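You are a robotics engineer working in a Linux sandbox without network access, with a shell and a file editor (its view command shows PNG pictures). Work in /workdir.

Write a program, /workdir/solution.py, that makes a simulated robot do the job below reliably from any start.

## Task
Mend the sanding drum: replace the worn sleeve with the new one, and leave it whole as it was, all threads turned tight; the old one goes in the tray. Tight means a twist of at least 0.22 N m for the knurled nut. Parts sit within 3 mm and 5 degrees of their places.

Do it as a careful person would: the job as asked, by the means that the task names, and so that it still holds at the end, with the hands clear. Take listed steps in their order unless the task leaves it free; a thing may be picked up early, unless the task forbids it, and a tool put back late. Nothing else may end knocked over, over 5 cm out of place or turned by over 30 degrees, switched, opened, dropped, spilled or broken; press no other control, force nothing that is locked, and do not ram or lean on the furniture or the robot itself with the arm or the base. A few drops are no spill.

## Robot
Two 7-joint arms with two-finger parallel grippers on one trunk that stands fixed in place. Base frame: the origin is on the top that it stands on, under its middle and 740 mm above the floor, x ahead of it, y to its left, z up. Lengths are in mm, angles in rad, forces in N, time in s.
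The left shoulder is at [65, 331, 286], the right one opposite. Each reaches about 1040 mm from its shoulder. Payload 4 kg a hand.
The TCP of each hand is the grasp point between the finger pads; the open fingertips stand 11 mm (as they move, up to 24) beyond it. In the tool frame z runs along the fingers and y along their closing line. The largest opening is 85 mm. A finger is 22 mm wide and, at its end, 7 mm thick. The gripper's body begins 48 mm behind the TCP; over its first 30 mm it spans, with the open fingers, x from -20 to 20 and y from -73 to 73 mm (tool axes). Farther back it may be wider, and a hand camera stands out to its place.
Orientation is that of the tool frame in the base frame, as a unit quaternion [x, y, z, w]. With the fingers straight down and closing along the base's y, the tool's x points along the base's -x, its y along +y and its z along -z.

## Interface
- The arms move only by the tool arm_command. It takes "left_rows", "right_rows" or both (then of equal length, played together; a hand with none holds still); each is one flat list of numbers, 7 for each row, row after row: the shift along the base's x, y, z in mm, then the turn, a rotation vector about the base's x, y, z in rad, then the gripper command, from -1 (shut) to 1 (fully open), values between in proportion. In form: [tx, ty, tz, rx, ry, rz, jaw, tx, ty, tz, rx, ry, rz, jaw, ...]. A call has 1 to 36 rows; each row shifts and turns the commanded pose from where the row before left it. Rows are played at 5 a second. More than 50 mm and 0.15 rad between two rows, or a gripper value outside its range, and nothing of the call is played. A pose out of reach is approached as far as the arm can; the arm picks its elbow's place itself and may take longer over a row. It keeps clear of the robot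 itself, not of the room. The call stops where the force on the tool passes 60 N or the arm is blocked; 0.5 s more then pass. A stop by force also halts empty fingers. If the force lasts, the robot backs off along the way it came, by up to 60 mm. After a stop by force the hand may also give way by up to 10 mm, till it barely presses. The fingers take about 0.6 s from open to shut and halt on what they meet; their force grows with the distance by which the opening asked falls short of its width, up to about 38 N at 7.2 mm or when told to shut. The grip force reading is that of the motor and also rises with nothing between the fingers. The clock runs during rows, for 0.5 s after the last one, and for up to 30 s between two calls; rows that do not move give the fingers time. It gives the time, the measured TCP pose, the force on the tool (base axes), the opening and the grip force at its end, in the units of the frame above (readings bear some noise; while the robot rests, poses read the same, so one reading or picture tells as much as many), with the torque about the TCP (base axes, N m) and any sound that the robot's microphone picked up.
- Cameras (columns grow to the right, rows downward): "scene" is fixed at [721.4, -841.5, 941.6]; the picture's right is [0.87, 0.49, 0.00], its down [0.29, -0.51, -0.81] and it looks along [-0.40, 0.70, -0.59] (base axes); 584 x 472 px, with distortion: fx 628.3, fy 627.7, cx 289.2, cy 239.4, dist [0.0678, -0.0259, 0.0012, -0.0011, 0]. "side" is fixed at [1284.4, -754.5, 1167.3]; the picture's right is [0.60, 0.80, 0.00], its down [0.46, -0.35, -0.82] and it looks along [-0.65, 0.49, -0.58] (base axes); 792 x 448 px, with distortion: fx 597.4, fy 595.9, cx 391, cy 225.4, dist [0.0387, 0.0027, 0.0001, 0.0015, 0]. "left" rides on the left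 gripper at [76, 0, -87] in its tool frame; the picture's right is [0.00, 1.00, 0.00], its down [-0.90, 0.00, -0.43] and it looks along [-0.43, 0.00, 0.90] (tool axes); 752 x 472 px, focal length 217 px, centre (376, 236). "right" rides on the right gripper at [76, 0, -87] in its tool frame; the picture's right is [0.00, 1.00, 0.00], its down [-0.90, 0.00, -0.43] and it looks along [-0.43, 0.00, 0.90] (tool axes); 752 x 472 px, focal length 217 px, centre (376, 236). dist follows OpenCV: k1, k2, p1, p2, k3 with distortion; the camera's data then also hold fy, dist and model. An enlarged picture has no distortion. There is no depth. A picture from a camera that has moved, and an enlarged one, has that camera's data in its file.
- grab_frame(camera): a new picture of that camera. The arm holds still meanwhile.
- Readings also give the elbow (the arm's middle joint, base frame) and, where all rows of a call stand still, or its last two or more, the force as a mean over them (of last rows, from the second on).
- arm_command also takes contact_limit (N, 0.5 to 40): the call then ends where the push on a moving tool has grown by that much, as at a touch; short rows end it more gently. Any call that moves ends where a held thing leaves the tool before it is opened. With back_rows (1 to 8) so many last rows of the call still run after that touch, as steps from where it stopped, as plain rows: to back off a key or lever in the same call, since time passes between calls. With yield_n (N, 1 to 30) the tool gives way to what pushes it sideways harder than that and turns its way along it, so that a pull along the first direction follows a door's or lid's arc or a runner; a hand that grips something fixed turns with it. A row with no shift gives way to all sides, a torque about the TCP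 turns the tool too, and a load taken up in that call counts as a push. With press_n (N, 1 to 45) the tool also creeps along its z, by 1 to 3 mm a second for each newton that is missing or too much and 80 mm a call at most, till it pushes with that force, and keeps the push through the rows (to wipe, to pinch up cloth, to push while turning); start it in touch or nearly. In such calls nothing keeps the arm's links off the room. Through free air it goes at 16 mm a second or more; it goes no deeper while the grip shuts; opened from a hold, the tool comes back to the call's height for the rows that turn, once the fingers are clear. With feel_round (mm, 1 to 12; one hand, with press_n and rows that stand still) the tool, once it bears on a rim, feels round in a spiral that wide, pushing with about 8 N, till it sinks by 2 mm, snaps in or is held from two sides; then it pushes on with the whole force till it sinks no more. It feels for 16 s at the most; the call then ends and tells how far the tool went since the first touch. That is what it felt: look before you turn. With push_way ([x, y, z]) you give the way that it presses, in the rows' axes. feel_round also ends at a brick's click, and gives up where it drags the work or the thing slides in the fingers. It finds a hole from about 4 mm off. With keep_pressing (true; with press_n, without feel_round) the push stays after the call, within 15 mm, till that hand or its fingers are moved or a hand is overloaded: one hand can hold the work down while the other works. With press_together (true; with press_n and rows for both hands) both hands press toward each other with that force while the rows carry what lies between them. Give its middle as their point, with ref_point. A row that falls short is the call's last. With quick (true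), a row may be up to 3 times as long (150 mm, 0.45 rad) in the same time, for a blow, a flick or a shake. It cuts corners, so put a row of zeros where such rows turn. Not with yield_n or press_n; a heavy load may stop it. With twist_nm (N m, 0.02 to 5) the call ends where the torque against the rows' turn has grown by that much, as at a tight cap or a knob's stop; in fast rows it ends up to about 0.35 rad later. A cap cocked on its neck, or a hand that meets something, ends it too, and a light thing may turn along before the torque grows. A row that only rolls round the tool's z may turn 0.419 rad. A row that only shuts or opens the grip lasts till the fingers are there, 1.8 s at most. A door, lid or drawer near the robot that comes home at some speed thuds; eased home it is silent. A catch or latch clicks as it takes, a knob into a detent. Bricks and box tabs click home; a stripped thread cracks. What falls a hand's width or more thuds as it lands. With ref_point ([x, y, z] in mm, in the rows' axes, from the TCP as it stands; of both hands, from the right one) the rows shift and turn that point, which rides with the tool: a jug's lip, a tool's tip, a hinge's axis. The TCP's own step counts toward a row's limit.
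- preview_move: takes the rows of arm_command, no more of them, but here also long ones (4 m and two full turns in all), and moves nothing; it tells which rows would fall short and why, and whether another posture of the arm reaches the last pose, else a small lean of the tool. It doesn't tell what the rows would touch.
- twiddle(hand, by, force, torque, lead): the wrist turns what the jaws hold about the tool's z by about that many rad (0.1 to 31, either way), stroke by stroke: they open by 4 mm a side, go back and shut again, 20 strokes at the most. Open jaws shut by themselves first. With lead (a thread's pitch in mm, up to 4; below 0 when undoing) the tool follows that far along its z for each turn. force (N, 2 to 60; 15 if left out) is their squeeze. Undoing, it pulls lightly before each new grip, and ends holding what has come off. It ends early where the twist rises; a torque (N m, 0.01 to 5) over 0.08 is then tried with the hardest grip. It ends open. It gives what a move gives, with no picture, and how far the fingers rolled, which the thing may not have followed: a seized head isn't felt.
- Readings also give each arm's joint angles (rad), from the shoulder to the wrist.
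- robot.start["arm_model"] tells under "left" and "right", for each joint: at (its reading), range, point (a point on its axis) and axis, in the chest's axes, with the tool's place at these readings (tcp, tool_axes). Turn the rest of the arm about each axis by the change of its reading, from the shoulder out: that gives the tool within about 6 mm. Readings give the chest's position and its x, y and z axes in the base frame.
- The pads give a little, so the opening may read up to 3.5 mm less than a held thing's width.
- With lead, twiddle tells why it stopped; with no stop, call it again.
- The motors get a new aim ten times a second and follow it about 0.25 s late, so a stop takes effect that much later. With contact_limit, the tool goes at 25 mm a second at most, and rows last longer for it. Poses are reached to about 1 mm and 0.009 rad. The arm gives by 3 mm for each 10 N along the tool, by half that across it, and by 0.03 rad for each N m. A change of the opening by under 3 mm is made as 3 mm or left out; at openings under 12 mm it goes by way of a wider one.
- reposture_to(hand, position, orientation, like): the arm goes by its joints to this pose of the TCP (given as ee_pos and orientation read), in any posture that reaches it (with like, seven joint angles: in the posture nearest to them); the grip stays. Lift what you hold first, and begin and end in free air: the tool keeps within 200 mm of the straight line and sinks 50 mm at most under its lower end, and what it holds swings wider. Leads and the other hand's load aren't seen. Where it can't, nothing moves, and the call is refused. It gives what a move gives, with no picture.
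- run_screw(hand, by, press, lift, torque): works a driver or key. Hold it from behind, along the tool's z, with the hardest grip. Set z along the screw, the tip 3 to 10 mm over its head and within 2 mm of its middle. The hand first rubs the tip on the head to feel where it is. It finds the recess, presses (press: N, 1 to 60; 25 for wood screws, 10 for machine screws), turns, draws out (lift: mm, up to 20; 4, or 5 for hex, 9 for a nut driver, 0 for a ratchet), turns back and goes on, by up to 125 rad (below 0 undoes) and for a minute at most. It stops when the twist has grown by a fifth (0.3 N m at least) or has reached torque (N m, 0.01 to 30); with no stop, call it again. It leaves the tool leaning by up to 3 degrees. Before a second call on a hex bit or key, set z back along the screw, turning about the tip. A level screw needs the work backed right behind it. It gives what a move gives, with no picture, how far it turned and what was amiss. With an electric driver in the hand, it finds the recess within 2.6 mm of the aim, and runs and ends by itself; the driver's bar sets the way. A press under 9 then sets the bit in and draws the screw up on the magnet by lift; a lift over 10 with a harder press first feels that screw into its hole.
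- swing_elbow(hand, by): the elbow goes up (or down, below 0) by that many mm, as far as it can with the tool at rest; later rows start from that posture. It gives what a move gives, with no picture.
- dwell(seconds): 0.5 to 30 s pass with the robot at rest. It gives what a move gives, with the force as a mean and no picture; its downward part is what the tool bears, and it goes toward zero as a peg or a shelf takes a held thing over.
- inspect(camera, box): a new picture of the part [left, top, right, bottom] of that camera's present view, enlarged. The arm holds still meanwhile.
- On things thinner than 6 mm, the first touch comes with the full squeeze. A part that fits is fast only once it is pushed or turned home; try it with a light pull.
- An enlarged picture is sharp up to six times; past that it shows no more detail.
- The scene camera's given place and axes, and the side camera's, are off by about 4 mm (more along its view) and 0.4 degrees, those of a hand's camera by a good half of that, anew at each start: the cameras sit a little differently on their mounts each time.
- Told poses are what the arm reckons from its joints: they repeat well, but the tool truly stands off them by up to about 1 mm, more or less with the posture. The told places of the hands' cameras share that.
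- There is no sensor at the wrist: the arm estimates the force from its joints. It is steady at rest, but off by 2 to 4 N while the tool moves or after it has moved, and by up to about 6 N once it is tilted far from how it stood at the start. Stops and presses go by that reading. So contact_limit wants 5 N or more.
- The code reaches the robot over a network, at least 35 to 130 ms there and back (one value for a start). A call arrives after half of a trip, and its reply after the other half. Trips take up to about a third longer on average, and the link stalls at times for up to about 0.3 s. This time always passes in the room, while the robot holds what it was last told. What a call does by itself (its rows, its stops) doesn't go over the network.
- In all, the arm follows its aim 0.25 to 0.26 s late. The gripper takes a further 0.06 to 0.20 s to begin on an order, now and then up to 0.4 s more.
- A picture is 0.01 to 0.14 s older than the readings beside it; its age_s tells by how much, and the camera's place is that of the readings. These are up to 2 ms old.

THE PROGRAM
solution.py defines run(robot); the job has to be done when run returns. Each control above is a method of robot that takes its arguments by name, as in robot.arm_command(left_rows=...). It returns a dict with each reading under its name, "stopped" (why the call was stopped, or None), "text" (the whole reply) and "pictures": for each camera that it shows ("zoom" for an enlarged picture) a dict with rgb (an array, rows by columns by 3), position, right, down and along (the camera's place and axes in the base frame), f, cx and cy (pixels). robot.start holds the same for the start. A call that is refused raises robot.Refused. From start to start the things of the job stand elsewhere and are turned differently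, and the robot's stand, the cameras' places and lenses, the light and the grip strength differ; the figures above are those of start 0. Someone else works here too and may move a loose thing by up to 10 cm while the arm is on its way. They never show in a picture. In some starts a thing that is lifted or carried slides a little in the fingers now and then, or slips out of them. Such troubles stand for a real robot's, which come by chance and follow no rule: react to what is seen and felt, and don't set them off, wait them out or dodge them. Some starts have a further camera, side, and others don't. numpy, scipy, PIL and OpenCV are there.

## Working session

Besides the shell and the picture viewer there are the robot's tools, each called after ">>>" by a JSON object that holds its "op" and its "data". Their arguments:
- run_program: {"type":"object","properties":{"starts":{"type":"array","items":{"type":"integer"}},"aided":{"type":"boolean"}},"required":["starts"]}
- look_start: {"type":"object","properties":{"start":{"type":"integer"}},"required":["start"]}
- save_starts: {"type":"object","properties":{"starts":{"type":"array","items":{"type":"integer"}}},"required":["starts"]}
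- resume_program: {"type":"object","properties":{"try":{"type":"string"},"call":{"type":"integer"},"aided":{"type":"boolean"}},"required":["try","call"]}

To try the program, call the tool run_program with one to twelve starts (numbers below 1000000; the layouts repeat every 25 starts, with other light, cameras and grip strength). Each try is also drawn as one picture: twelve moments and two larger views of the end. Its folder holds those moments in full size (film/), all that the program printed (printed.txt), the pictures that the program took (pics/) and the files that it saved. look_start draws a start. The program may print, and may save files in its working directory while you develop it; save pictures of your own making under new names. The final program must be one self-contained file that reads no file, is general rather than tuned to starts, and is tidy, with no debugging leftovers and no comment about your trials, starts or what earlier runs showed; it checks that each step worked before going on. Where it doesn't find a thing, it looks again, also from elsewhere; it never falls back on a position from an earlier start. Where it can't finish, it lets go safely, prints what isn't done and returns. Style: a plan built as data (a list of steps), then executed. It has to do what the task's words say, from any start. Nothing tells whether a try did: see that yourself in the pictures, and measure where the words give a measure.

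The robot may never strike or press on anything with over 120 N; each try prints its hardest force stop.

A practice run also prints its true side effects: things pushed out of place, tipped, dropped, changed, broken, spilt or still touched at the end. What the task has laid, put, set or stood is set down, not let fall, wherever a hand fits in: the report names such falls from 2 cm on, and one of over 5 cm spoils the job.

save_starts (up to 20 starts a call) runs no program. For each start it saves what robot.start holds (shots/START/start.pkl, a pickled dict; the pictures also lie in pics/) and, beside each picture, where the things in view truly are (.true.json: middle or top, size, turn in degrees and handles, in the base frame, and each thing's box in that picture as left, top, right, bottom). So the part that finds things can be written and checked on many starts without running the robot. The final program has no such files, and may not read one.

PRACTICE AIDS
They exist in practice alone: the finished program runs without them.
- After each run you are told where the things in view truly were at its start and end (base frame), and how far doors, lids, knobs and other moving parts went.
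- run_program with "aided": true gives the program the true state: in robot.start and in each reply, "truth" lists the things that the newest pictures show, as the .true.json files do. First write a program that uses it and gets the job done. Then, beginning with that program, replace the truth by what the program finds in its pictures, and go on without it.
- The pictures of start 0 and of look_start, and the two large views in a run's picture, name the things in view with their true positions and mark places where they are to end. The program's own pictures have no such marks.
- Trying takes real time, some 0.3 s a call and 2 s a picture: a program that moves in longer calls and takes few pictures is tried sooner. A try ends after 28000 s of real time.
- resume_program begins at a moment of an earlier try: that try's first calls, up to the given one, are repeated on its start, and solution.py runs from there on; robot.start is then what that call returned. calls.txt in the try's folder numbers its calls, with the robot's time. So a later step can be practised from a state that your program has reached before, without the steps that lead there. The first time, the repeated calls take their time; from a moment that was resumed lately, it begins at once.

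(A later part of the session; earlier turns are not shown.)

```bash
cd /workdir && cat src/c_move.py
```

```text
# ---------------------------------------------------------------- moving

UPPER_ARM, FOREARM, WRIST_TO_TCP = 420.8, 314.4, 309.5
FINGERS_DOWN = np.diag([1.0, -1.0, -1.0])
SWING = (0.66 - math.pi / 2, 0.66)  # the leans between which the wrist turns a part by a quarter

Posture = namedtuple("Posture", "joints elbow wrist")


def looking_down(point, yaw, lean=0.0):
    """The fingers down, the hand's camera on the side that yaw points to, the wrist leaning that way."""
    return Tool(np.array(point, float), turn(UP * yaw) @ turn([0, lean, 0]) @ FINGERS_DOWN)


def shifted(tool, shift):
    return Tool(tool.point + shift, tool.frame)


def at_height(tool, z):
    return shifted(tool, UP * (z - tool.point[2]))


def yaw_of(tool):
    return math.atan2(tool.frame[0, 1], -tool.frame[1, 1])


def way_between(start, goal):
    """The shift and the turn from one tool pose to another, as six numbers."""
    return np.append(goal.point - start.point, Rotation.from_matrix(goal.frame @ start.frame.T).as_rotvec())


def route_between(start, goal, swing, height, bulge):
    """Tool poses across from above start to above goal, five to each leg of the way.

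    The hand rolls by swing, keeps at least this height and bulges sideways from the straight line.
    """
    first, last = (at_height(tool, max(tool.point[2], height)).point for tool in (start, goal))
    way = last - first
    sideways = np.cross(UP, way) / max(np.linalg.norm(way), 100)
    leans = [turn(-UP * yaw_of(tool)) @ tool.frame for tool in (start, goal)]
    lean_change = Rotation.from_matrix(leans[1] @ leans[0].T).as_rotvec()
    legs = math.ceil(max(np.linalg.norm(way) / 150, abs(swing) / 1.6, np.linalg.norm(lean_change) / 0.5,
                         2 if bulge else 1))
    return [Tool(first + t * way + math.sin(math.pi * t) * bulge * sideways,
                 turn(UP * (yaw_of(start) + t * swing)) @ turn(t * lean_change) @ leans[0])
            for t in np.linspace(0, 1, 5 * legs + 1)]


def detours(start, goal):
    """The choices of swing, height and bulge for a route, each after its cost, the cheapest first."""
    low, high = sorted((start.point[2], goal.point[2]))
    heights = [*np.linspace(low, high, 2 + int((high - low) / 50)), *(high + np.array([30, 70, 120, 190]))]
    short = wrap(yaw_of(goal) - yaw_of(start))
    choices = itertools.product((short, short - math.copysign(math.tau, short)), heights,
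                                (0, 50, -50, 110, -110))
    return sorted((abs(swing) + (height - low) / 100 + (max(0, height - high) + abs(bulge)) / 30,
                   swing, height, bulge) for swing, height, bulge in choices)


def planned_hold(part, lean=0.0, lying=False):
    """A part's pose in the tool frame, for a wrist that leans; the fingers' lowest corner leads."""
    level, _, up = looking_down((0, 0, 0), 0, lean).frame
    tip = 29.4 - part.radius / 3  # the fingers reach farther as they close
    corner = np.array([-11 * np.clip(up[0] / 0.55, -1, 1), 0, tip])
    return Pose(corner + 10 * up, level) if lying else Pose(corner + (tip - part.grip) * up, up)


def held_pose(tool, hold):
    return Pose(tool.point + tool.frame @ hold.centre, tool.frame @ hold.axis)


def hold_of(tool, pose):
    return Pose((pose.centre - tool.point) @ tool.frame, pose.axis @ tool.frame)


def tool_for(hold, pose, yaw):
    """The tool pose that has a part so held at this pose, turned by yaw about the part's axis."""
    frame = align(UP, pose.axis) @ turn(UP * yaw) @ align(FINGERS_DOWN @ hold.axis, UP) @ FINGERS_DOWN
    return Tool(pose.centre - frame @ hold.centre, frame)


def quarter_turns(part, quarters, place, yaw):
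    """For each quarter turn that stands a part up: the part's pose, and the tool's before and after."""
    heights = (part.height / 2, part.radius, part.height / 2)[2 - quarters:]
    axes = (UP, heading(yaw))[2 - quarters:]
    for axis, before, after, lean in zip(axes, heights, heights[1:], SWING[2 - quarters:]):
        offset = planned_hold(part, lean).centre
        ends = [looking_down(place + z * UP, yaw, end) for z, end in zip((before, after), SWING)]
        yield Pose(place + before * UP, axis), *(shifted(end, -end.frame @ offset) for end in ends)


class Hand:
    """One arm with its gripper and its camera."""

    def __init__(self, robot, name, readings):
        self.robot, self.name, self.readings = robot, name, readings
        self.sign = 1 if name == "right" else -1
        base = robot.start["arm_model"][name]["point"][0]
        self.shoulder = np.array([base[0], base[1], 0.0]) + robot.start["chest position"]
        self.aim = self.tool  # the commanded pose, from which the next rows start
        self.opening = 85.0
        self.barred = []  # tool poses that the arm has failed to reach
        picture = robot.start["pictures"][name]
        mount = {key: picture[key] @ self.aim.frame for key in ("right", "down", "along")}
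        mount["position"] = (picture["position"] - self.aim.point) @ self.aim.frame
        self.cast = colour_cast(picture["rgb"])
        self.camera = View({**picture, **mount}, self.cast)  # in the tool frame
        self.camera_shift = np.zeros(3)

    def read(self, what):
        return np.array(self.readings[f"{self.name}_{what}"], float)

    @property
    def tool(self):
        return Tool(self.read("ee_pos"), Rotation.from_quat(self.read("orientation")).as_matrix())

    def call(self, control, **arguments):
        try:
            reply = getattr(self.robot, control)(**arguments)
        except self.robot.Refused as refusal:
            raise Refusal(f"{control} was refused: {refusal}") from refusal
        self.readings.update(reply)
        return reply

    def posture(self, tool):
        """The posture with the elbow on top that reaches a tool pose, or None."""
        if any(np.linalg.norm(tool.point - other.point) < 30 and np.sum(tool.frame * other.frame) > 2.85
               for other in self.barred):
            return None
        wrist = tool.point - WRIST_TO_TCP * tool.frame[:, 2]
        span = wrist - self.shoulder
        length = np.linalg.norm(span)
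        if not 256 < length < 722 or math.hypot(*span[:2]) < 120:
            return None
        swing = math.atan2(span[1], span[0])
        bend = math.acos((length ** 2 - UPPER_ARM ** 2 - FOREARM ** 2) / (2 * UPPER_ARM * FOREARM))
        tip = math.acos(span[2] / length) - math.atan2(FOREARM * math.sin(bend),
                                                       UPPER_ARM + FOREARM * math.cos(bend))
        local = (turn(UP * swing) @ turn([0, tip + bend, 0])).T @ tool.frame
        twist, nod = math.atan2(local[1, 2], local[0, 2]), math.acos(np.clip(local[2, 2], -1, 1))
        roll = wrap(math.pi - math.atan2(local[2, 1], -local[2, 0]))
        if abs(swing) > 2.9 or abs(twist) > 1.6 or not 0.15 < nod < 1.95 or abs(roll) > 2.9:
            return None
        joints = [self.sign * swing, tip, 0.0, bend, -self.sign * twist, nod, self.sign * roll]
        elbow = self.shoulder + UPPER_ARM * (math.sin(tip) * heading(swing) + math.cos(tip) * UP)
        return Posture(joints, elbow, wrist)

    def rows(self, steps):
        """Steps of a shift and a turn, as the argument of a call."""
        jaw = self.opening / 42.5 - 1
        return {f"{self.name}_rows": [float(value) for step in steps for value in (*step, jaw)]}

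    def steps_to(self, goal, step):
        way = way_between(self.aim, goal)
        count = math.ceil(np.clip(max(np.linalg.norm(way[:3]) / step, np.linalg.norm(way[3:]) / 0.14), 1, 35))
        return [way / count] * count

    def play(self, steps, opening=None, **options):
        """Set the opening, then play steps of a shift and a turn.  Gives whether a touch ended them."""
        if opening is not None:
            self.opening, steps = opening, [np.zeros(6), *steps]
        stopped = self.call("arm_command", **self.rows(steps), **options)["stopped"]
        for step in steps:
            self.aim = Tool(self.aim.point + step[:3], turn(step[3:]) @ self.aim.frame)
        if stopped or "press_n" in options:
            self.aim = self.tool
        self.heed(stopped, touch_expected=bool(options))
        return bool(stopped)

    def heed(self, stopped, touch_expected=False):
        if stopped and "left the tool" in stopped:
            raise Setback(f"the {self.name} hand lost its load")
        if stopped and not touch_expected:
            self.give_up(self.tool, stopped)

    def give_up(self, tool, reason):
        """Note a tool pose that the arm can't take, so that no later way leads there."""
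        self.aim = self.tool
        self.barred.append(tool)
        raise Setback(f"the {self.name} arm stopped: {reason}")

    def set_opening(self, opening):
        if opening != self.opening:
            self.play([], opening)

    def glide(self, goal, step=25.0, **options):
        """Go to a tool pose in a straight line.  Gives whether a touch ended that."""
        stopped = self.play(self.steps_to(goal, step), **options)
        if not stopped and np.linalg.norm(self.tool.point - goal.point) > 8:
            self.give_up(goal, "it fell short of its aim")
        return stopped

    def ease_to(self, goal):
        """Glide gently, where there is little room."""
        if self.glide(goal, contact_limit=15):
            self.give_up(self.aim, "it touched something")

    def feel_to(self, z, limit=7.0, step=4.0):
        """Go straight up or down to a height, unless something resists.  Gives the way that is left."""
        start = self.aim
        if not self.glide(at_height(start, z), step, contact_limit=limit):
            return 0.0
        self.aim = at_height(start, self.tool.point[2])
        return max(0.1, abs(self.aim.point[2] - z))

    def rise_to(self, z, step=30.0):
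        if self.aim.point[2] < z - 2:
            self.glide(at_height(self.aim, z), step)

    def swivel(self, goal, opening):
        """Set the opening, then roll about the vertical to a tool pose that is otherwise close by."""
        angle = wrap(yaw_of(goal) - yaw_of(self.aim))
        count = math.ceil(abs(angle) / 0.401)
        rolled = Tool(self.aim.point, turn(UP * angle) @ self.aim.frame)
        rolls = [np.append(np.zeros(3), UP * angle / count) for _ in range(count)]
        self.play([*rolls, way_between(rolled, goal)], opening)

    def twiddle(self, torque):
        """Turn clockwise by a stroke.  Gives whether the twist rose to the torque."""
        reply = self.call("twiddle", hand=self.name, by=STROKE, force=20, torque=torque, lead=PITCH)
        self.aim, self.opening = self.tool, float(self.read("width"))
        return "rose to the torque" in reply["text"]

    def repose(self, goal, joints):
        """Go to a tool pose by the joints, into the posture nearest to the given one."""
        reply = self.call("reposture_to", hand=self.name, position=goal.point.tolist(),
                          orientation=Rotation.from_matrix(goal.frame).as_quat().tolist(),
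                          like=[float(angle) for angle in joints])
        self.aim = self.tool if reply["stopped"] else goal
        self.heed(reply["stopped"])

    def move_to(self, goal):
        """Go to a tool pose: across by the joints, or else in a straight line.  Gives whether it could."""
        way = np.abs(way_between(self.aim, goal))
        if max(way[:2].max(), 100 * way[3:].max()) > 0.3:
            with contextlib.suppress(Refusal):
                self.repose(goal, self.posture(goal).joints)
                return True
        elif way[2] < 2:
            return True
        if "fall short" in self.call("preview_move", **self.rows(self.steps_to(goal, 30)))["text"]:
            self.barred.append(goal)
            return False
        self.glide(goal, 30)
        return True

    def stand_by(self, work):
        """Stand the arm upright, leaning away from the work."""
        swing = math.atan2(work[1] - self.shoulder[1], work[0] - self.shoulder[0])
        joints = [self.sign * swing, -0.3, 0.0, 0.4, 0.0, 1.6, self.read("joint angles")[6]]
        model = self.robot.start["arm_model"][self.name]
        frame, shift = np.eye(3), np.zeros(3)
        for at, point, axis, angle in zip(model["at"], model["point"], model["axis"], joints):
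            joint = turn(unit(axis) * (angle - at))
            shift = shift + frame @ (point - joint @ point)
            frame = frame @ joint
        point = frame @ model["tcp"] + shift + self.robot.start["chest position"]
        self.repose(Tool(point, frame @ np.array(model["tool_axes"]).T), joints)

    def view(self, picture):
        return View(picture, self.cast, self.tool.frame @ self.camera_shift)

    def look(self):
        return self.view(self.call("grab_frame", camera=self.name)["pictures"][self.name])

    def look_closely(self, part, pose, border=16):
        """An enlarged view of a part's place."""
        points = (rims(part, pose) - self.tool.point) @ self.tool.frame
        pixels = self.camera.project(points)
        margin = border * self.camera.focal[0] / max(self.camera.depth(points).mean(), 50)
        box = np.clip([pixels.min(0) - margin, pixels.max(0) + margin], 0, self.camera.size)
        if np.min(box[1] - box[0]) < 10:
            raise Setback(f"the {part.name} is out of sight")
        reply = self.call("inspect", camera=self.name, box=[int(v) for v in box.ravel()])
        return self.view(reply["pictures"]["zoom"])
```

```bash
cd /workdir && cat src/d_room.py && sed -n 1,400p src/e_job.py
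```

```text
# ---------------------------------------------------------------- the room to move in

# The robot's own mast, as capsules: two ends and a radius.
MAST = [((0, 0, 0), (0, 0, 25), 52), ((-100, 15, 88), (55, 15, 88), 19),
        ((-100, -15, 88), (55, -15, 88), 19), ((0, 0, 100), (-155, 0, 735), 19)]

CELL = 10.0
GRID_CORNER = np.array([-500.0, -900.0])
GRID = np.stack(np.meshgrid(np.arange(135) * CELL + GRID_CORNER[0],
                            np.arange(181) * CELL + GRID_CORNER[1], [0.0], indexing="ij"), -1)[:, :, 0]


def hand_spheres(opening):
    """The gripper, its cameras and the wrist as spheres in the tool frame: x, y, z, radius."""
    half = opening / 2
    finger = [(0, half + 4, 8, 11), (0, half + 8, -12, 14), (0, half + 12, -35, 17),
              (0, half + 8, -58, 22), (50, 24, -155, 28)]
    middle = [(0, 0, -72, 25), (82, 0, -92, 25), (50, 0, -105, 16), (-32, 0, -125, 32)]
    middle += [(0, 0, z, 46) for z in (-115, -160, -210, -260, -310)]
    return np.array(middle + finger + [(x, -y, z, r) for x, y, z, r in finger], float)


def capsule_gaps(spheres, capsules):
    """For each sphere, the gap to the nearest capsule."""
    starts, ends, radii = (np.array(column, float) for column in zip(*capsules))
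    spans = ends - starts
    offsets = spheres[:, None, :3] - starts
    along = np.clip(np.sum(offsets * spans, -1) / np.maximum(np.sum(spans * spans, -1), 1e-9), 0, 1)
    gaps = np.linalg.norm(offsets - along[..., None] * spans, axis=-1) - radii
    return gaps.min(1) - spheres[:, 3]


def cells_of(points):
    return np.round((np.asarray(points)[..., :2] - GRID_CORNER) / CELL).astype(np.int32)


def at_cells(layer, points):
    cells = np.clip(cells_of(points), 0, np.array(layer.shape) - 1)
    return layer[cells[..., 0], cells[..., 1]]


def convex_mask(points):
    """The cells of the grid that lie between these points."""
    corners = cv2.convexHull(cells_of(points)[:, ::-1].copy())
    return cv2.fillConvexPoly(np.zeros(GRID.shape[:2], np.uint8), corners, 1) > 0


def depth_in(mask):
    """For each cell of the grid, how far within the mask it lies; below 0 outside it."""
    inside, outside = (cv2.distanceTransform(side.astype(np.uint8), cv2.DIST_L2, 5) for side in (mask, ~mask))
    return (np.minimum(inside, 100) - np.minimum(outside, 100)) * CELL


def opened(mask, width):
    """A mask without its specks and strips of less than this many cells."""
    return cv2.morphologyEx(mask.astype(np.uint8), cv2.MORPH_OPEN, np.ones((width, width), np.uint8)) > 0


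def bare_cells(view, from_drum):
    """The cells that have, in a view, the colour of the bench round the drum."""
    shown = view.shows(GRID)
    rgb = cv2.medianBlur(view.sample(view.project(GRID)), 3) + 0.01
    tone, light = np.log(rgb[..., [2, 1]] / rgb[..., :1]), np.log(rgb.sum(-1))
    near = shown & (from_drum > 80) & (from_drum < 220) & (tone[..., 0] > 0.15)
    if near.sum() < 30:
        return near
    own_tone, own_light = np.median(tone[near], 0), np.median(light[near])
    return (shown & (np.linalg.norm(tone - own_tone, axis=-1) < 0.45 * np.linalg.norm(own_tone))
            & (np.abs(light - own_light + 0.15) < 0.65))


def touching(points, radius, capsules):
    """For a grid of points, which lie within this distance of a capsule."""
    spheres = np.insert(points.reshape(-1, 3), 3, radius, axis=1)
    return capsule_gaps(spheres, capsules).reshape(points.shape[:2]) < 0


class Bench:
    """Where the bench top is bare, and where something unknown stands on it or beyond it."""

    def __init__(self, views, drum, known, indoors):
        """known: capsules of the things whose places are known; indoors: points in the room."""
        from_drum = np.linalg.norm(GRID[..., :2] - drum[:2], axis=-1)
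        seen = np.array([opened(bare_cells(view, from_drum), 3) for view in views])
        hidden = np.array([np.any([touching(GRID + share * (view.position - GRID), 10, known)
                                   for share in np.arange(0.1, 0.9, 0.08)], 0) for view in views])
        count, labels = cv2.connectedComponents((seen.sum(0) >= 2).astype(np.uint8))
        bare = np.isin(labels, [k for k in range(1, count) if np.sum((labels == k) & (from_drum < 200)) > 30])
        if bare.sum() < 100:
            raise Setback("the bench top was not recognised")
        whole = convex_mask(cv2.boxPoints(cv2.minAreaRect(GRID[bare][:, :2].astype(np.float32))))
        explained = touching(GRID + 20 * UP, 45, known) | hidden.all(0)
        unknown = opened(whole & ~bare & ~opened((seen & ~hidden).any(0), 5) & ~explained, 5)
        self.bare_around = depth_in(bare)
        self.to_edge = depth_in(convex_mask(GRID[bare]))
        self.to_unknown = depth_in(~unknown)
        self.to_walls = 90 + depth_in(convex_mask(np.vstack([GRID[bare], indoors])))

    def is_open(self, point):
        """Whether a point is over the bench, and not within some unknown thing."""
        return at_cells(self.to_unknown, point) > -15 and at_cells(self.to_edge, point) > -60

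    def gaps(self, spheres):
        """For each sphere, the gap to unknown things, which are taken to be steep and 280 mm high."""
        beside = at_cells(self.to_unknown, spheres) + 0.15 * spheres[:, 2]
        gaps = np.minimum(np.maximum(beside, spheres[:, 2] - 280), at_cells(self.to_walls, spheres))
        return gaps - spheres[:, 3]


# ---------------------------------------------------------------- the job

HOVER = 45.0  # how far above its goal the hand stops to look
CRUISE = 205.0  # the height at which the empty hand passes over the drum
ATTEMPTS = 8
LEVEL_AXES = [heading(angle) for angle in np.arange(12) * math.pi / 12]
DRUM_FEATURES = [("blue", lambda pose: rims(RING, pose)),
                 ("brass", lambda pose: rims(NUT, upright(pose.centre, NUT.seat)))]

# Where the hand goes to look over the bench: x, y away from its own side, z and yaw.
LOOKOUTS = [(170, -60, 360, 0.0), (190, 110, 360, 0.0), (230, 230, 360, 0.0),
            (330, 60, 380, 0.0), (150, 60, 400, 1.6), (280, -150, 380, -0.6)]

# A part in the fingers.  hold: its pose in the tool frame; bias: what the camera makes of
# the squeeze and of the pads' mirror images, as a false change of that pose; quarters: by
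# how many quarter turns it has fallen over.
Load = namedtuple("Load", "part hold bias quarters")
MOST_BIAS = np.array([[2.5], [0.05]])


def features_of(part):
    return [(part.colour, lambda pose: rims(part, pose))]


def sight_tray(views):
    pose, score = spot(views, [("yellow", tray_corners)], TRAY_SIZE[2] / 2, LEVEL_AXES)
    return pose if score > 0.6 else None


class Job:
    """What is known about the things on the bench, and the steps that the plan is made of."""

    def __init__(self, robot):
        self.robot = robot
        readings = dict(robot.start)
        self.hands = [Hand(robot, name, readings) for name in ("left", "right")]
        self.hand = self.worker = None
        self.drum = self.tray = self.bench = None
        self.drum_yaw = 0.0
        self.poses = {}
        self.load = None

    # ---- room and ways

    def other_hand(self):
        return self.hands[self.hand is self.hands[0]]

    def on_drum(self, pose):
        return flat_distance(pose.centre, self.drum) < 25

    def sits(self, pose, lowest, highest):
        """Whether a part at this pose is square on the drum's axis, between two heights."""
        return (flat_distance(pose.centre, self.drum) < 2.5 and pose.axis[2] > 0.99
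                and lowest - 3 < pose.centre[2] < highest + 2.5)

    def threaded(self, pose):
        """Whether a nut at this pose is on its thread, and not lying loose on the stud."""
        return self.sits(pose, NUT.seat, THREAD_START)

    def obstacles(self, skip=None, with_drum=True):
        other = self.other_hand()
        capsules = MAST + [(other.shoulder, other.read("elbow"), 58)]
        for hand in self.hands:
            capsules += [(hand.shoulder * [1, 1, 0], hand.shoulder, 48), (hand.shoulder, hand.shoulder, 72)]
        if self.drum is not None and with_drum:
            capsules += [(self.drum, self.drum + CORE_TOP * UP, 30), (self.drum - 10 * UP, self.drum - 10 * UP, 74)]
        if self.tray is not None:
            rim = tray_corners(self.tray)[4:] - 10 * UP
            capsules += [(a, b, 10) for a, b in zip(rim, np.roll(rim, 1, 0))]
        for part, pose in self.poses.items():
            if part is not skip and not self.on_drum(pose):
                half = pose.axis * max(0, part.height - part.radius) / 2
                capsules.append((pose.centre - half, pose.centre + half, part.radius))
        return capsules

    def gap(self, tool, opening, obstacles, load=None):
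        """The least gap that the arm leaves at a tool pose; -inf where it can't take that pose."""
        posture, spheres = self.hand.posture(tool), hand_spheres(opening)
        body = spheres[:, 2] < -50
        spheres[:, :3] = tool.point + spheres[:, :3] @ tool.frame.T
        if posture is None or np.any(spheres[body, 2] < spheres[body, 3]):
            return -math.inf
        forearm = [(*point, 48) for point in np.linspace(posture.elbow, posture.wrist, 6)]
        spheres = np.vstack([spheres, forearm])
        gap = capsule_gaps(spheres, obstacles).min()
        if load:  # its shape is known well, so half the room will do
            part, pose = load.part, held_pose(tool, load.hold)
            foot = pose.centre - pose.axis * part.height / 2
            points = np.array([(*point, 0) for point in (foot, *rims(part, pose, 8))])
            gap = min(gap, 2 * capsule_gaps(points, obstacles).min())
        return gap if self.bench is None else min(gap, max(self.bench.gaps(spheres).min(), -12))

    def crowding(self, tools, opening, obstacles, load=None):
        """The cost of the narrowest of these tool poses; the shapes are drawn a little too large."""
        least = math.inf
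        for tool in tools:
            least = min(least, self.gap(tool, opening, obstacles, load))
            if least < -13:
                return math.inf
        return (max(0.0, 35 - least) / 12) ** 2 + 2 * max(0.0, 6 - least)

    def route_to(self, goal):
        """The shortest way across to above a tool pose that has room, or None."""
        hand, start, obstacles = self.hand, self.hand.aim, self.obstacles()
        least, best = math.inf, None
        for cost, *choice in detours(start, goal):
            if cost >= least:
                break
            route = route_between(start, goal, *choice)
            if route[0].point[2] > start.point[2] + 2 and hand.posture(route[0]) is None:
                continue
            cost += self.crowding(route[1:], hand.read("width"), obstacles, self.load)
            if cost < least:
                least, best = cost, route
        return best

    def travel(self, goal):
        """Go up, across and down to a tool pose; where the arm can't go on, another route is taken."""
        if np.abs(way_between(self.hand.aim, goal)).max() < 1e-3:
            return
        for _ in range(10):
            route = self.route_to(goal)
            if route is None:
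                break
            if all(self.hand.move_to(tool) for tool in [*route[::5], goal]):
                return
        raise Setback("no free way was found")

    def rise_clear(self, part, pose):
        """How far a part has to rise from a pose to be carried off."""
        if self.on_drum(pose):
            return max(16, STUD_TOP + 16 + part.height / 2 - pose.centre[2])
        return HOVER + 15 * self.over_tray(pose.centre)

    def best_approach(self, part, hold, pose, yaw):
        """The cost and the tool pose of the roomiest way to hold a part at a pose, near a yaw."""
        on_drum = self.on_drum(pose)
        obstacles = self.obstacles(part, with_drum=not on_drum)
        best = (math.inf, None)
        for angle in math.atan2(pose.axis[1], pose.axis[0]) + np.arange(24) * math.tau / 24:
            tool = tool_for(hold, pose, angle)
            if abs(tool.frame[2, 1]) > 0.1 or tool.frame[2, 2] > -0.6:
                continue
            top = max(tool.point[2] + max(HOVER, self.rise_clear(part, pose)), CRUISE)
            cost = self.crowding((at_height(tool, z) for z in np.linspace(tool.point[2], top, 4)),
                                 part.opening, obstacles)
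            cost += 0.5 * abs(wrap(yaw_of(tool) - yaw)) + 0.8 * on_drum * abs(wrap(yaw_of(tool) - self.drum_yaw))
            if cost < best[0]:
                best = (cost, tool)
        return best

    def plan_grip(self, part, target):
        """The hold and the tool pose of the best grip for taking a part to a target, or two Nones."""
        pose = self.poses[part]
        lying = is_lying(pose)
        leans = [0, 0.2, -0.2, 0.35, -0.35] + [0.5, -0.5] * (part.height > 30)
        ends = [pose, Pose(pose.centre, -pose.axis)] if lying else [pose]
        least, best = math.inf, (None, None)
        for lean, end in itertools.product(leans, ends):
            hold, cost = planned_hold(part, lean, lying), abs(lean) * (8 if part.height > 30 else 30)
            if cost >= least:
                continue
            taking, tool = self.best_approach(part, hold, end, yaw_of(self.hand.aim))
            if tool is not None and not lying:
                cost += self.best_approach(part, hold, target, yaw_of(tool))[0]
            if cost + taking < least and self.route_to(at_height(tool, CRUISE)):
                least, best = cost + taking, (hold, tool)
        return best

    def best_place(self, part, use):
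        """The best bare place for a use: near the drum, well in from the bench's edge, and roomy.

        use gives the cost of a place and the tool pose for it.  Gives the place and that pose.
        """
        places = GRID[::2, ::2].reshape(-1, 3)
        to_edge = at_cells(self.bench.to_edge, places)
        spheres = np.column_stack([places + 20 * UP, np.zeros(len(places))])
        room = np.min([at_cells(self.bench.bare_around, places), to_edge - 15,
                       capsule_gaps(spheres, self.obstacles(part))], 0)
        beyond = at_cells(self.bench.to_edge, 2 * places - self.drum)
        cost = (np.linalg.norm(places - self.drum, axis=1) / 25 + np.square(np.clip(70 - room, 0, None) / 18)
                + np.square(np.clip(130 - to_edge, 0, None) / 40) + np.clip(100 - beyond, 0, 100) / 60)
        cost[(room < part.radius + 12) | self.over_tray(places)] = math.inf
        least, best = math.inf, None
        for k in np.argsort(cost)[:300]:
            if cost[k] >= least:
                break
            more, tool = use(places[k])
            if cost[k] + more < least and self.route_to(at_height(tool, CRUISE)):
                least, best = cost[k] + more, (places[k], tool)
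        if best is None:
            raise Setback(f"there is no free place for the {part.name}")
        return best

    def free_place(self, part):
        """A pose on the bench at which to leave a part."""
        def use(place):
            pose = upright(place, part.height / 2)
            return self.best_approach(part, planned_hold(part), pose, self.drum_yaw)

        return upright(self.best_place(part, use)[0], part.height / 2)

    def turning_place(self, part, quarters):
        """A place on the bench, and a yaw, with room for the wrist's whole swing."""
        obstacles, swept = self.obstacles(part), []
        for _, start, end in quarter_turns(part, quarters, np.zeros(3), 0.0):
            aloft = route_between(shifted(start, 30 * UP), shifted(end, HOVER * UP), 0, 0, 0)
            swept += [start, end, *aloft[::5]]

        def cost(place, spin):
            tools = (Tool(place + spin @ tool.point, spin @ tool.frame) for tool in swept)
            return self.crowding(tools, part.opening, obstacles)

        def use(place):
            least, yaw = min((cost(place, turn(UP * yaw)), yaw) for yaw in np.arange(24) * math.tau / 24)
            return least, looking_down(place, yaw)

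        place, tool = self.best_place(part, use)
        return place, yaw_of(tool)

    def over_tray(self, points, margin=0.0):
        sides = np.array([self.tray.axis, np.cross(UP, self.tray.axis)])
        return np.all(np.abs((points - self.tray.centre) @ sides.T) < TRAY_SIZE[:2] / 2 - margin, -1)

    def use(self, hand, work):
        """Make this the hand that moves, and stand the other arm out of its way."""
        if hand is self.hand:
            return
        if self.hand is not None:
            self.travel(self.lookouts()[0])
        self.hand = hand
        self.other_hand().stand_by(work)
        hand.rise_to(400)
        goal = self.lookouts()[0]
        hand.repose(goal, hand.posture(goal).joints)

    # ---- looking

    def lookouts(self, near=None):
        sign = self.hand.sign
        tools = [looking_down((x, sign * y, z), sign * yaw) for x, y, z, yaw in LOOKOUTS]
        return tools if near is None else sorted(tools, key=lambda tool: flat_distance(tool.point, near))

    def look_from(self, lookouts):
        """Take a view from each lookout that can be reached."""
        for lookout in lookouts:
            try:
                self.travel(lookout)
            except Setback:
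                continue
            yield self.hand.look()

    def fixed_views(self):
        pictures = [self.hand.call("grab_frame", camera=name)["pictures"][name]
                    for name in ("scene", "side") if name in self.robot.start["pictures"]]
        return [View(picture, colour_cast(picture["rgb"])) for picture in pictures]

    def search(self, name, sighting):
        """Look from more and more places, first from where the hand is, till sighting gives a pose."""
        here, views = self.hand.aim, []
        near = [looking_down(at_height(here, 300).point, yaw_of(here) + side) for side in (0, 1.1, -1.1)]
        for view in self.look_from(near + self.lookouts(here.point)):
            views += [view, *self.fixed_views()] if len(views) == 3 else [view]
            if len(views) > 1 and (pose := sighting(views)):
                return pose
        raise Setback(f"the {name} was not found")

    def sight(self, part, views):
        """A pose of rest on which the views agree and which a close look bears out, or None."""
        others = [pose for pose in self.poses.values() if not self.on_drum(pose)]

        def on_bench(pose):
            return (self.bench.is_open(pose.centre) and flat_distance(pose.centre, self.drum) > 35
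                    and all(flat_distance(pose.centre, other.centre) > 25 for other in others))

        on_top = (CORE_TOP if part.height > 30 else STUD_TOP) + part.height / 2
        ways = [(part.height / 2, [UP], on_bench), (part.radius, LEVEL_AXES, on_bench)]
        ways += [(z, [UP], self.on_drum) for z in np.linspace(part.seat, on_top, 3)]
        found = sorted((spot(views, features_of(part), *way) for way in ways), key=lambda found: -found[1])
        most, best = 0.6, None
        for pose, score in found[:2]:
            if score > max(0.55, found[0][1] - 0.15):
                pose = Pose(pose.centre + TRAY_FLOOR * self.over_tray(pose.centre) * UP, pose.axis)
                with contextlib.suppress(Setback):
                    pose, share = fit_part(self.hand.look_closely(part, pose), part, pose,
                                           (8, 8, 12 if self.on_drum(pose) else 0.3))
                    if share - 0.1 * is_lying(pose) > most:
                        most, best = share - 0.1 * is_lying(pose), pose
        return best

    def whereabouts(self, part):
        """A part's pose; one that has gone missing is looked for."""
        if part not in self.poses:
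            pose = self.search(part.name, lambda views: self.sight(part, views))
            if self.on_drum(pose):
                self.travel(looking_down(self.drum + max(CRUISE, pose.centre[2] + 80) * UP, self.drum_yaw))
                pose = self.measure(part, pose, (3, 3, 8))
            self.poses[part] = pose
        return self.poses[part]

    def follow_changes(self, view):
        """Find those loose things again whose places a view shows to be empty; a load hides parts."""
        before = {"tray": self.tray, **{part.name: pose for part, pose in self.poses.items()}}
        after = {}
        if vacated(view, "yellow", tray_corners(self.tray)):
            after["tray"] = self.tray = self.search("tray", sight_tray)
        for part, pose in [] if self.load else list(self.poses.items()):
            if not self.on_drum(pose) and vacated(view, part.colour, rims(part, pose)):
                del self.poses[part]
                after[part.name] = self.whereabouts(part)
        for name, pose in after.items():
            if flat_distance(pose.centre, before[name].centre) > 10:
                raise Setback(f"the {name} has moved")

    def measure(self, part, pose, slack=(8, 8, 0.3), view=None):
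        """A part's exact pose, from an enlarged view of where it should be."""
        found, share = fit_part(view or self.hand.look_closely(part, pose), part, pose, slack)
        if share < 0.55:
            raise Setback(f"the {part.name} is not where it was expected")
        return found

    def locate(self, part, pose, *slack, view=None):
        """Measure a part and note its pose; if it isn't there, it counts as missing."""
        self.poses.pop(part, None)
        self.poses[part] = self.measure(part, pose, *slack, view=view)
        return self.poses[part]

    def see_hold(self, part, hold, slips=((0, 0),)):
        """How the camera sees a part in the fingers: its middle and its axis as two rows, or None.

        slips are the guesses, in turn, of how far it has slid and tipped.
        """
        tool = self.hand.tool
        view = self.hand.look_closely(part, held_pose(tool, hold), 20)
        best, pose = 0.5, None
        for slide, tip in slips:
            guess = held_pose(tool, Pose(hold.centre + slide * UP, turn([0, tip, 0]) @ hold.axis))
            found, share = fit_outline(view, part, guess, (5, 5, 5), 0.1)
            if share > best:
                best, pose = share + 0.1, found
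            if share > 0.75:
                break
        if pose and part is NUT:
            pose = fit_outline(view, NUT_BORE, pose, (2, 2, 2), 0.05, 1.5)[0]
        return pose and np.array(hold_of(tool, pose))

    def measure_hold(self):
        """See whether the load has slid in the fingers by more than the camera's own error."""
        part, hold, bias, _ = self.load
        seen = self.see_hold(part, hold, [(slide, tip) for tip in (0, 0.3, -0.3) for slide in (0, 9, 18)])
        if seen is None:
            raise Setback(f"the {part.name} is not seen in the fingers")
        centre, axis = seen - bias
        if np.linalg.norm(centre - hold.centre) > 0.6 + part.height / 60 or angle_between(axis, hold.axis) > 0.045:
            self.load = self.load._replace(hold=Pose(centre, unit(axis)))

    # ---- handling

    def holds(self, part):
        return abs(self.hand.read("width") - 2 * part.radius + 1) < 4.5 and self.hand.read("gripper_force") > 1.5

    def check_grip(self, part):
        if not self.holds(part):
            raise Setback(f"the {part.name} is not in the fingers")

    def come_down_to(self, goal):
        """Go to a tool pose over the bench, with a look at what is there before going down."""
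        height = min(CRUISE, self.hand.aim.point[2]) if self.load else CRUISE
        above = at_height(goal, max(goal.point[2], height))
        self.travel(above)
        self.follow_changes(self.hand.look())
        self.travel(above)
        self.hand.glide(goal, 30)

    def pick_up(self, part, target):
        hand, planned = self.hand, self.poses[part]
        hold, tool = self.plan_grip(part, target)
        if hold is None:
            self.fetch(part)
            raise Setback(f"the {part.name} was out of reach")
        hand.set_opening(part.opening)
        if self.on_drum(planned):
            self.travel(at_height(tool, max(tool.point[2] + HOVER, CRUISE)))
        else:
            self.come_down_to(shifted(tool, self.rise_clear(part, planned) * UP))
        planned = held_pose(tool, hold)
        view = hand.look_closely(part, planned)
        pose = self.locate(part, planned, view=view)
        quarters = int(is_lying(pose))
        if part is NUT and not quarters and shows_hub(view, pose):
            pose, quarters = fit_outline(view, NUT_BORE, pose, (5, 5, 0.3), reach=5)[0], 2
        tool = Tool(pose.centre, align(planned.axis, pose.axis) @ tool.frame)
        tool = shifted(tool, -tool.frame @ hold.centre)
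        hand.glide(at_height(tool, hand.aim.point[2]))
        del self.poses[part]
        if left := hand.feel_to(tool.point[2], 9, 5):
            if left > 6:
                raise Setback(f"the fingers met something on the way to the {part.name}")
```

```bash
cd /workdir && sed -n 400,764p src/e_job.py
```

```text
                raise Setback(f"the fingers met something on the way to the {part.name}")
            hand.rise_to(hand.aim.point[2] + 3)
        hand.set_opening(part.squeeze)
        self.check_grip(part)
        self.lift(part, pose, quarters)

    def lift(self, part, pose, quarters=0):
        """Note how a part that has just been gripped at a pose is held, and raise it."""
        hand, in_plane = self.hand, np.array([1, 0, 1])
        centre, axis = np.array(hold_of(hand.tool, pose)) * in_plane  # the pads centre it
        hold = Pose(centre, unit(axis))
        seen = self.see_hold(part, hold)
        bias = 0.0 if seen is None else np.clip((seen - np.array(hold)) * in_plane, -MOST_BIAS, MOST_BIAS)
        self.load = Load(part, hold, bias, quarters)
        hand.rise_to(hand.aim.point[2] + self.rise_clear(part, pose), 12)
        self.check_grip(part)

    def fetch(self, part):
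        """Have the other hand bring a part to where the working hand can take it."""
        if self.hand is self.worker and not self.on_drum(self.poses[part]):
            place = self.free_place(part)
            self.use(self.other_hand(), self.poses[part].centre)
            self.pick_up(part, place)
            self.put_down_anyhow()

    def bring_over(self, target):
        """Carry the load to above a target.  Gives the tool pose that puts it there."""
        part, hand = self.load.part, self.hand
        _, tool = self.best_approach(part, self.load.hold, target, yaw_of(hand.aim))
        if tool is None:
            raise Setback(f"the place for the {part.name} can't be reached")
        hover = shifted(tool, self.rise_clear(part, target) * UP)
        if self.on_drum(target):
            self.travel(hover)
        else:
            self.come_down_to(hover)
        self.check_grip(part)
        return tool

    def lower(self, tool):
        """Take the load down till it bears on what is below; that should be at this tool pose."""
        if self.hand.feel_to(tool.point[2] - 4) > 18:
            raise Setback(f"the {self.load.part.name} didn't come to rest where it should")
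        self.check_grip(self.load.part)

    def release(self, rise):
        """Open the fingers from round the load, and draw them up."""
        self.hand.set_opening(self.load.part.opening)
        self.load = None
        self.hand.rise_to(self.hand.aim.point[2] + rise, 20)

    def let_go(self, pose):
        """Release the load at a pose, and see where it stays."""
        part = self.load.part
        self.release(max(HOVER, CRUISE * self.on_drum(pose) - self.hand.aim.point[2]))
        self.locate(part, pose, (0.5, 0.5, 8) if self.on_drum(pose) else (8, 8, 0.3))

    def set_down(self, target):
        self.lower(self.bring_over(target))
        self.let_go(target)

    def stand_up(self):
        """Turn a load that had fallen over upright, by quarter turns with a new grip for each."""
        hand, (part, hold, _, quarters) = self.hand, self.load
        place, yaw = self.turning_place(part, quarters)
        turns = list(quarter_turns(part, quarters, place, yaw))
        tool = tool_for(hold, turns[0][0], yaw)
        self.come_down_to(shifted(tool, HOVER * UP))
        self.lower(tool)
        for done, poses in enumerate(turns):
            self.turn_quarter(part, quarters - done, *poses)
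        self.release(HOVER)
        pose = upright(place, part.height / 2)
        hand.ease_to(looking_down(pose.centre + (part.grip + HOVER) * UP, yaw))
        self.locate(part, pose)

    def turn_quarter(self, part, quarters, pose, start, end):
        """Let go of the load, grip it anew at its pose, and swing it from one tool pose to the other."""
        hand = self.hand
        self.release(8)
        hand.ease_to(shifted(start, 8 * UP))
        hand.feel_to(start.point[2])
        hand.set_opening(part.squeeze)
        self.load = Load(part, hold_of(hand.tool, pose), 0.0, quarters)
        hand.rise_to(start.point[2] + 30, 12)
        self.check_grip(part)
        hand.ease_to(shifted(end, 30 * UP))
        self.lower(end)

    def slide_on(self, target):
        """Put the load over the stud, or over the core, and down to its target."""
        hand, yaw = self.hand, yaw_of(self.bring_over(target))
        self.measure_hold()
        tool = tool_for(self.load.hold, target, yaw)
        hand.glide(at_height(tool, hand.aim.point[2]))
        for felt in range(3):
            if felt:
                hand.play([np.zeros(6)] * 5, press_n=10, feel_round=3, push_way=[0, 0, -1])
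            hand.feel_to(tool.point[2] - 4)
            if hand.tool.point[2] < tool.point[2] + 2.5:
                self.let_go(target)
                return
        raise Setback(f"the {self.load.part.name} didn't go on")

    def deliver(self, part, arrived, target, put):
        """Bring a part to where it has to go, from wherever it is now."""
        if self.load is None:
            pose = self.whereabouts(part)
            if arrived(pose):
                return
            if part is NUT and self.threaded(pose):
                self.undo_nut()
            else:
                self.pick_up(part, target())
        if self.load.quarters:
            self.stand_up()
            raise Setback(f"the {part.name} had fallen over, and has been stood up again")
        put(target())
        if not arrived(self.poses[part]):
            raise Setback(f"the {part.name} is not in its place")

    # ---- turning the nut

    def at_nut(self, height, side):
        """The tool pose at the nut; side is -1 at a stroke's clockwise end, and 1 at the other."""
        return looking_down(self.drum + (height + NUT.grip) * UP, self.drum_yaw + side * STROKE / 2)

    def nut_height(self, expected):
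        pose = self.locate(NUT, upright(self.drum, expected), (0.2, 0.2, 8))
        if not self.threaded(pose):
            raise Setback("the nut is not on its thread")
        return pose.centre[2]

    def reach_for_nut(self, side):
        """Put the open fingers round the nut.  Gives its height."""
        hand = self.hand
        hand.set_opening(NUT.opening)
        self.travel(at_height(self.at_nut(0, 0), CRUISE + 10))
        height = self.nut_height(self.poses[NUT].centre[2])
        if hand.feel_to(height + NUT.grip, 9, 5):
            raise Setback("the fingers met something on the way to the nut")
        hand.swivel(self.at_nut(height, side), NUT.opening)
        return height

    def run_nut_down(self, height):
        """Spin the nut lightly to just above its seat, or till it sinks no more.  Gives its height."""
        while (strokes := min(6, int((height - NUT.seat - 0.5) / LEAD))) > 0:
            before = height
            for _ in range(strokes):
                height -= LEAD
                self.hand.swivel(self.at_nut(height, -1), LIGHT_SQUEEZE)
                self.hand.swivel(self.at_nut(height, 1), NUT.opening)
            height = self.nut_height(height)
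            if before - height < 0.3 * strokes * LEAD:
                break
        return height

    def twist_nut(self, height):
        """Turn the nut on in the hardest grip, in small steps.  Gives the most twist read at rest."""
        hand, most = self.hand, 0.0
        idle = hand.read("ft_torque")[2]
        hand.set_opening(NUT.squeeze)
        self.check_grip(NUT)
        for _ in range(20):
            hand.play([np.append(np.zeros(3), -0.06 * UP)])
            most = max(most, hand.read("ft_torque")[2] - idle)
            if most > FIRM:
                break
        hand.swivel(self.at_nut(height, 1), NUT.opening)
        return most

    # ---- the steps of the plan

    def survey(self):
        """Find the drum, the new sleeve and the tray, and see where the bench is free."""
        if self.hand is None:
            ys = [hand.tool.point[1] for hand in self.hands]
            self.use(self.hands[int(np.argmin(np.abs(ys)))], (120, 0.5 * np.mean(ys)))
        fixed, own = [], []
        for view in self.look_from(self.lookouts()):
            own.append(view)
            if len(own) < 3:
                continue
            drum, drum_score = spot(own + fixed, DRUM_FEATURES, RING.seat)
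            sleeve, sleeve_score = spot(own + fixed, features_of(NEW), NEW.height / 2)
            tray = sight_tray(own + fixed)
            if tray and min(drum_score, sleeve_score) > 0.5:
                break
            fixed = self.fixed_views()
        else:
            raise Setback("the drum, the new sleeve or the tray was not found")
        self.drum, self.poses[NEW], self.tray = drum.centre * [1, 1, 0], sleeve, tray
        cameras = [picture["position"] for picture in self.robot.start["pictures"].values()]
        self.bench = Bench(own, self.drum, self.obstacles(), cameras)
        self.worker = max(self.hands, key=lambda hand: flat_distance(hand.shoulder, self.drum))
        self.use(self.worker, self.drum)

    def measure_drum(self):
        """See the ring from three sides: that gives the drum's axis and the camera's true place."""
        hand, obstacles = self.hand, self.obstacles(with_drum=False)

        def cost(yaw):
            tools = (looking_down(self.drum + z * UP, yaw + side * STROKE / 2)
                     for side in np.linspace(-1, 1, 7) for z in (170, 210))
            return 0.3 * abs(yaw) + self.crowding(tools, NUT.opening, obstacles)

        self.drum_yaw = min(np.linspace(-3, 3, 41), key=cost)
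        hand.set_opening(NUT.opening)
        hand.camera_shift = np.zeros(3)
        slopes, seen = [], []
        for side in (1, -1, 0):
            goal = at_height(self.at_nut(0, side), CRUISE)
            if not seen:
                self.travel(at_height(self.at_nut(0, 0), CRUISE))
            hand.swivel(goal, NUT.opening)
            ring = self.measure(RING, upright(self.drum, RING.seat), (10, 10, 5))
            slopes.append(np.hstack([np.eye(3)[:, :2], -hand.tool.frame]))
            seen.append(ring.centre - RING.seat * UP)
        slopes, seen = np.vstack(slopes), np.hstack(seen)
        fit = np.linalg.lstsq(slopes, seen, rcond=None)[0]
        if np.abs(slopes @ fit - seen).max() > 1.0:
            raise Setback("the views of the drum disagree")
        self.drum, hand.camera_shift = np.append(fit[:2], 0), fit[2:]
        for part in (WORN, RING, NUT):
            self.poses[part] = upright(self.drum, part.seat)

    def undo_nut(self):
        """Turn the nut anticlockwise till a light pull lifts it off."""
        if self.load or not self.threaded(self.whereabouts(NUT)):
            return
        hand, height = self.hand, self.reach_for_nut(-1)
        for stroke in range(1, 41):
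            height = min(height + LEAD, THREAD_START)
            hand.swivel(self.at_nut(height, 1), NUT.squeeze)
            self.poses[NUT] = upright(self.drum, height)
            self.check_grip(NUT)
            if height > THREAD_START - 0.5:
                del self.poses[NUT]
                if not hand.feel_to(height + NUT.grip + 7, 7, 2) and hand.tool.point[2] > height + NUT.grip + 4:
                    self.lift(NUT, held_pose(hand.tool, planned_hold(NUT)))
                    return
            hand.swivel(self.at_nut(height, -1), NUT.opening)
            if stroke % 6 == 0:
                height = self.nut_height(height)
        raise Setback("the nut doesn't come off")

    def set_aside(self, part):
        self.deliver(part, lambda pose: not (self.on_drum(pose) or self.over_tray(pose.centre)),
                     lambda: self.free_place(part), self.set_down)

    def put_in_tray(self, part):
        self.deliver(part, lambda pose: self.over_tray(pose.centre, 20),
                     lambda: upright(self.tray.centre, TRAY_FLOOR + part.height / 2), self.set_down)

    def check_core(self):
        """See that the black core still hides the bright flange that it stands on."""
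        self.travel(looking_down(self.drum + CRUISE * UP, self.drum_yaw))
        view = self.hand.look_closely(WORN, upright(self.drum, WORN.seat))
        fan = np.array([heading(self.drum_yaw + angle) for angle in np.linspace(-0.7, 0.7, 9)])
        inner, outer = (np.median(view.sample(view.project(self.drum + FLANGE_TOP * UP + r * fan)[None]))
                        for r in (16, 26))
        if inner > 0.75 * outer:
            raise Setback("the rubber core is not on the shaft")

    def fit(self, part):
        target = upright(self.drum, THREAD_START if part is NUT else part.seat)
        self.deliver(part, lambda pose: self.sits(pose, part.seat, target.centre[2]),
                     lambda: target, self.slide_on)

    def tighten_nut(self):
        """Run the nut down and turn it on till it sits on the ring and stands the twist."""
        self.fit(NUT)
        hand, height = self.hand, self.run_nut_down(self.reach_for_nut(1))
        for _ in range(10):
            resists = hand.twiddle(TIGHT)
            hand.swivel(self.at_nut(height, 1), NUT.opening)
            before, height = height, self.nut_height(height)
            if height < NUT.seat + 1.5:
                if resists and self.twist_nut(height) > TIGHT:
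                    return
            elif resists or before - height < 0.1:
                hand.rise_to(CRUISE)
                self.undo_nut()
                raise Setback("the nut didn't run down, and has been taken off again")
        raise Setback("the nut doesn't get tight")

    def finish(self):
        """Draw the hand back, and see that the worn sleeve is still in the tray."""
        self.put_in_tray(WORN)
        view = next(self.look_from(self.lookouts(self.tray.centre)), None)
        if view is None:
            raise Setback("no lookout could be reached")
        self.follow_changes(view)

    # ---- when a step fails

    def recover(self, regrip):
        """Get into free air, with the load if it is still held.

        With regrip, the load is set down, and parts that seemed askew have to be found anew.
        """
        hand = self.hand
        if hand is None:
            return
        if self.load and not self.holds(self.load.part):
            self.load = None
        if regrip:
            self.poses = {part: pose for part, pose in self.poses.items() if pose.axis[2] > 0.99}
        if self.load is None:
            hand.set_opening(min(85.0, max(hand.opening, float(hand.read("width")) + 14)))
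        over_drum = self.load and self.on_drum(held_pose(hand.tool, self.load.hold))
        with contextlib.suppress(Setback):  # far out, the arm can't rise all the way
            hand.rise_to(STUD_TOP + 30 + self.load.part.height if over_drum else CRUISE, 15)
        if self.load and not self.holds(self.load.part):
            self.load = None
        if self.load and (regrip or hand is not self.worker):
            self.put_down_anyhow()
        self.use(self.worker or hand, self.drum)

    def put_down_anyhow(self):
        """Lower the load on to a free place till it touches, however it sits in the fingers."""
        hand, part = self.hand, self.load.part
        place = self.free_place(part)
        _, tool = self.best_approach(part, planned_hold(part), place, self.drum_yaw)
        self.travel(shifted(tool, (HOVER + 20) * UP))
        hand.feel_to(min(tool.point[2], part.radius + 10) - 8 if self.load.quarters else tool.point[2] - 8)
        self.release(HOVER)

    def attempt(self, what, step, *arguments):
        """Carry out a step, trying again after each setback.  Gives whether it worked."""
        for count in range(ATTEMPTS):
            try:
                if count:
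                    self.recover(regrip=count % 3 == 0)
                step(self, *arguments)
                return True
            except (Setback, cv2.error, ValueError) as setback:
                print(f"Setback while trying to {what}: {setback}.")
        return False


PLAN = [
    ("find the drum, the new sleeve and the tray", Job.survey),
    ("measure the drum", Job.measure_drum),
    ("undo the nut", Job.undo_nut),
    ("set the nut aside", Job.set_aside, NUT),
    ("set the ring aside", Job.set_aside, RING),
    ("put the worn sleeve in the tray", Job.put_in_tray, WORN),
    ("see that the core has stayed on the shaft", Job.check_core),
    ("fit the new sleeve", Job.fit, NEW),
    ("put the ring back", Job.fit, RING),
    ("put the nut back", Job.fit, NUT),
    ("tighten the nut", Job.tighten_nut),
    ("check the tray and clear the hand away", Job.finish),
]


def run(robot):
    job = Job(robot)
    for number, (what, *step) in enumerate(PLAN):
        if not job.attempt(what, *step):
            job.attempt("let go safely", Job.recover, True)
            print("Not done: " + "; ".join(left[0] for left in PLAN[number:]) + ".")
            return
        print(f"Done: {what}.")
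```

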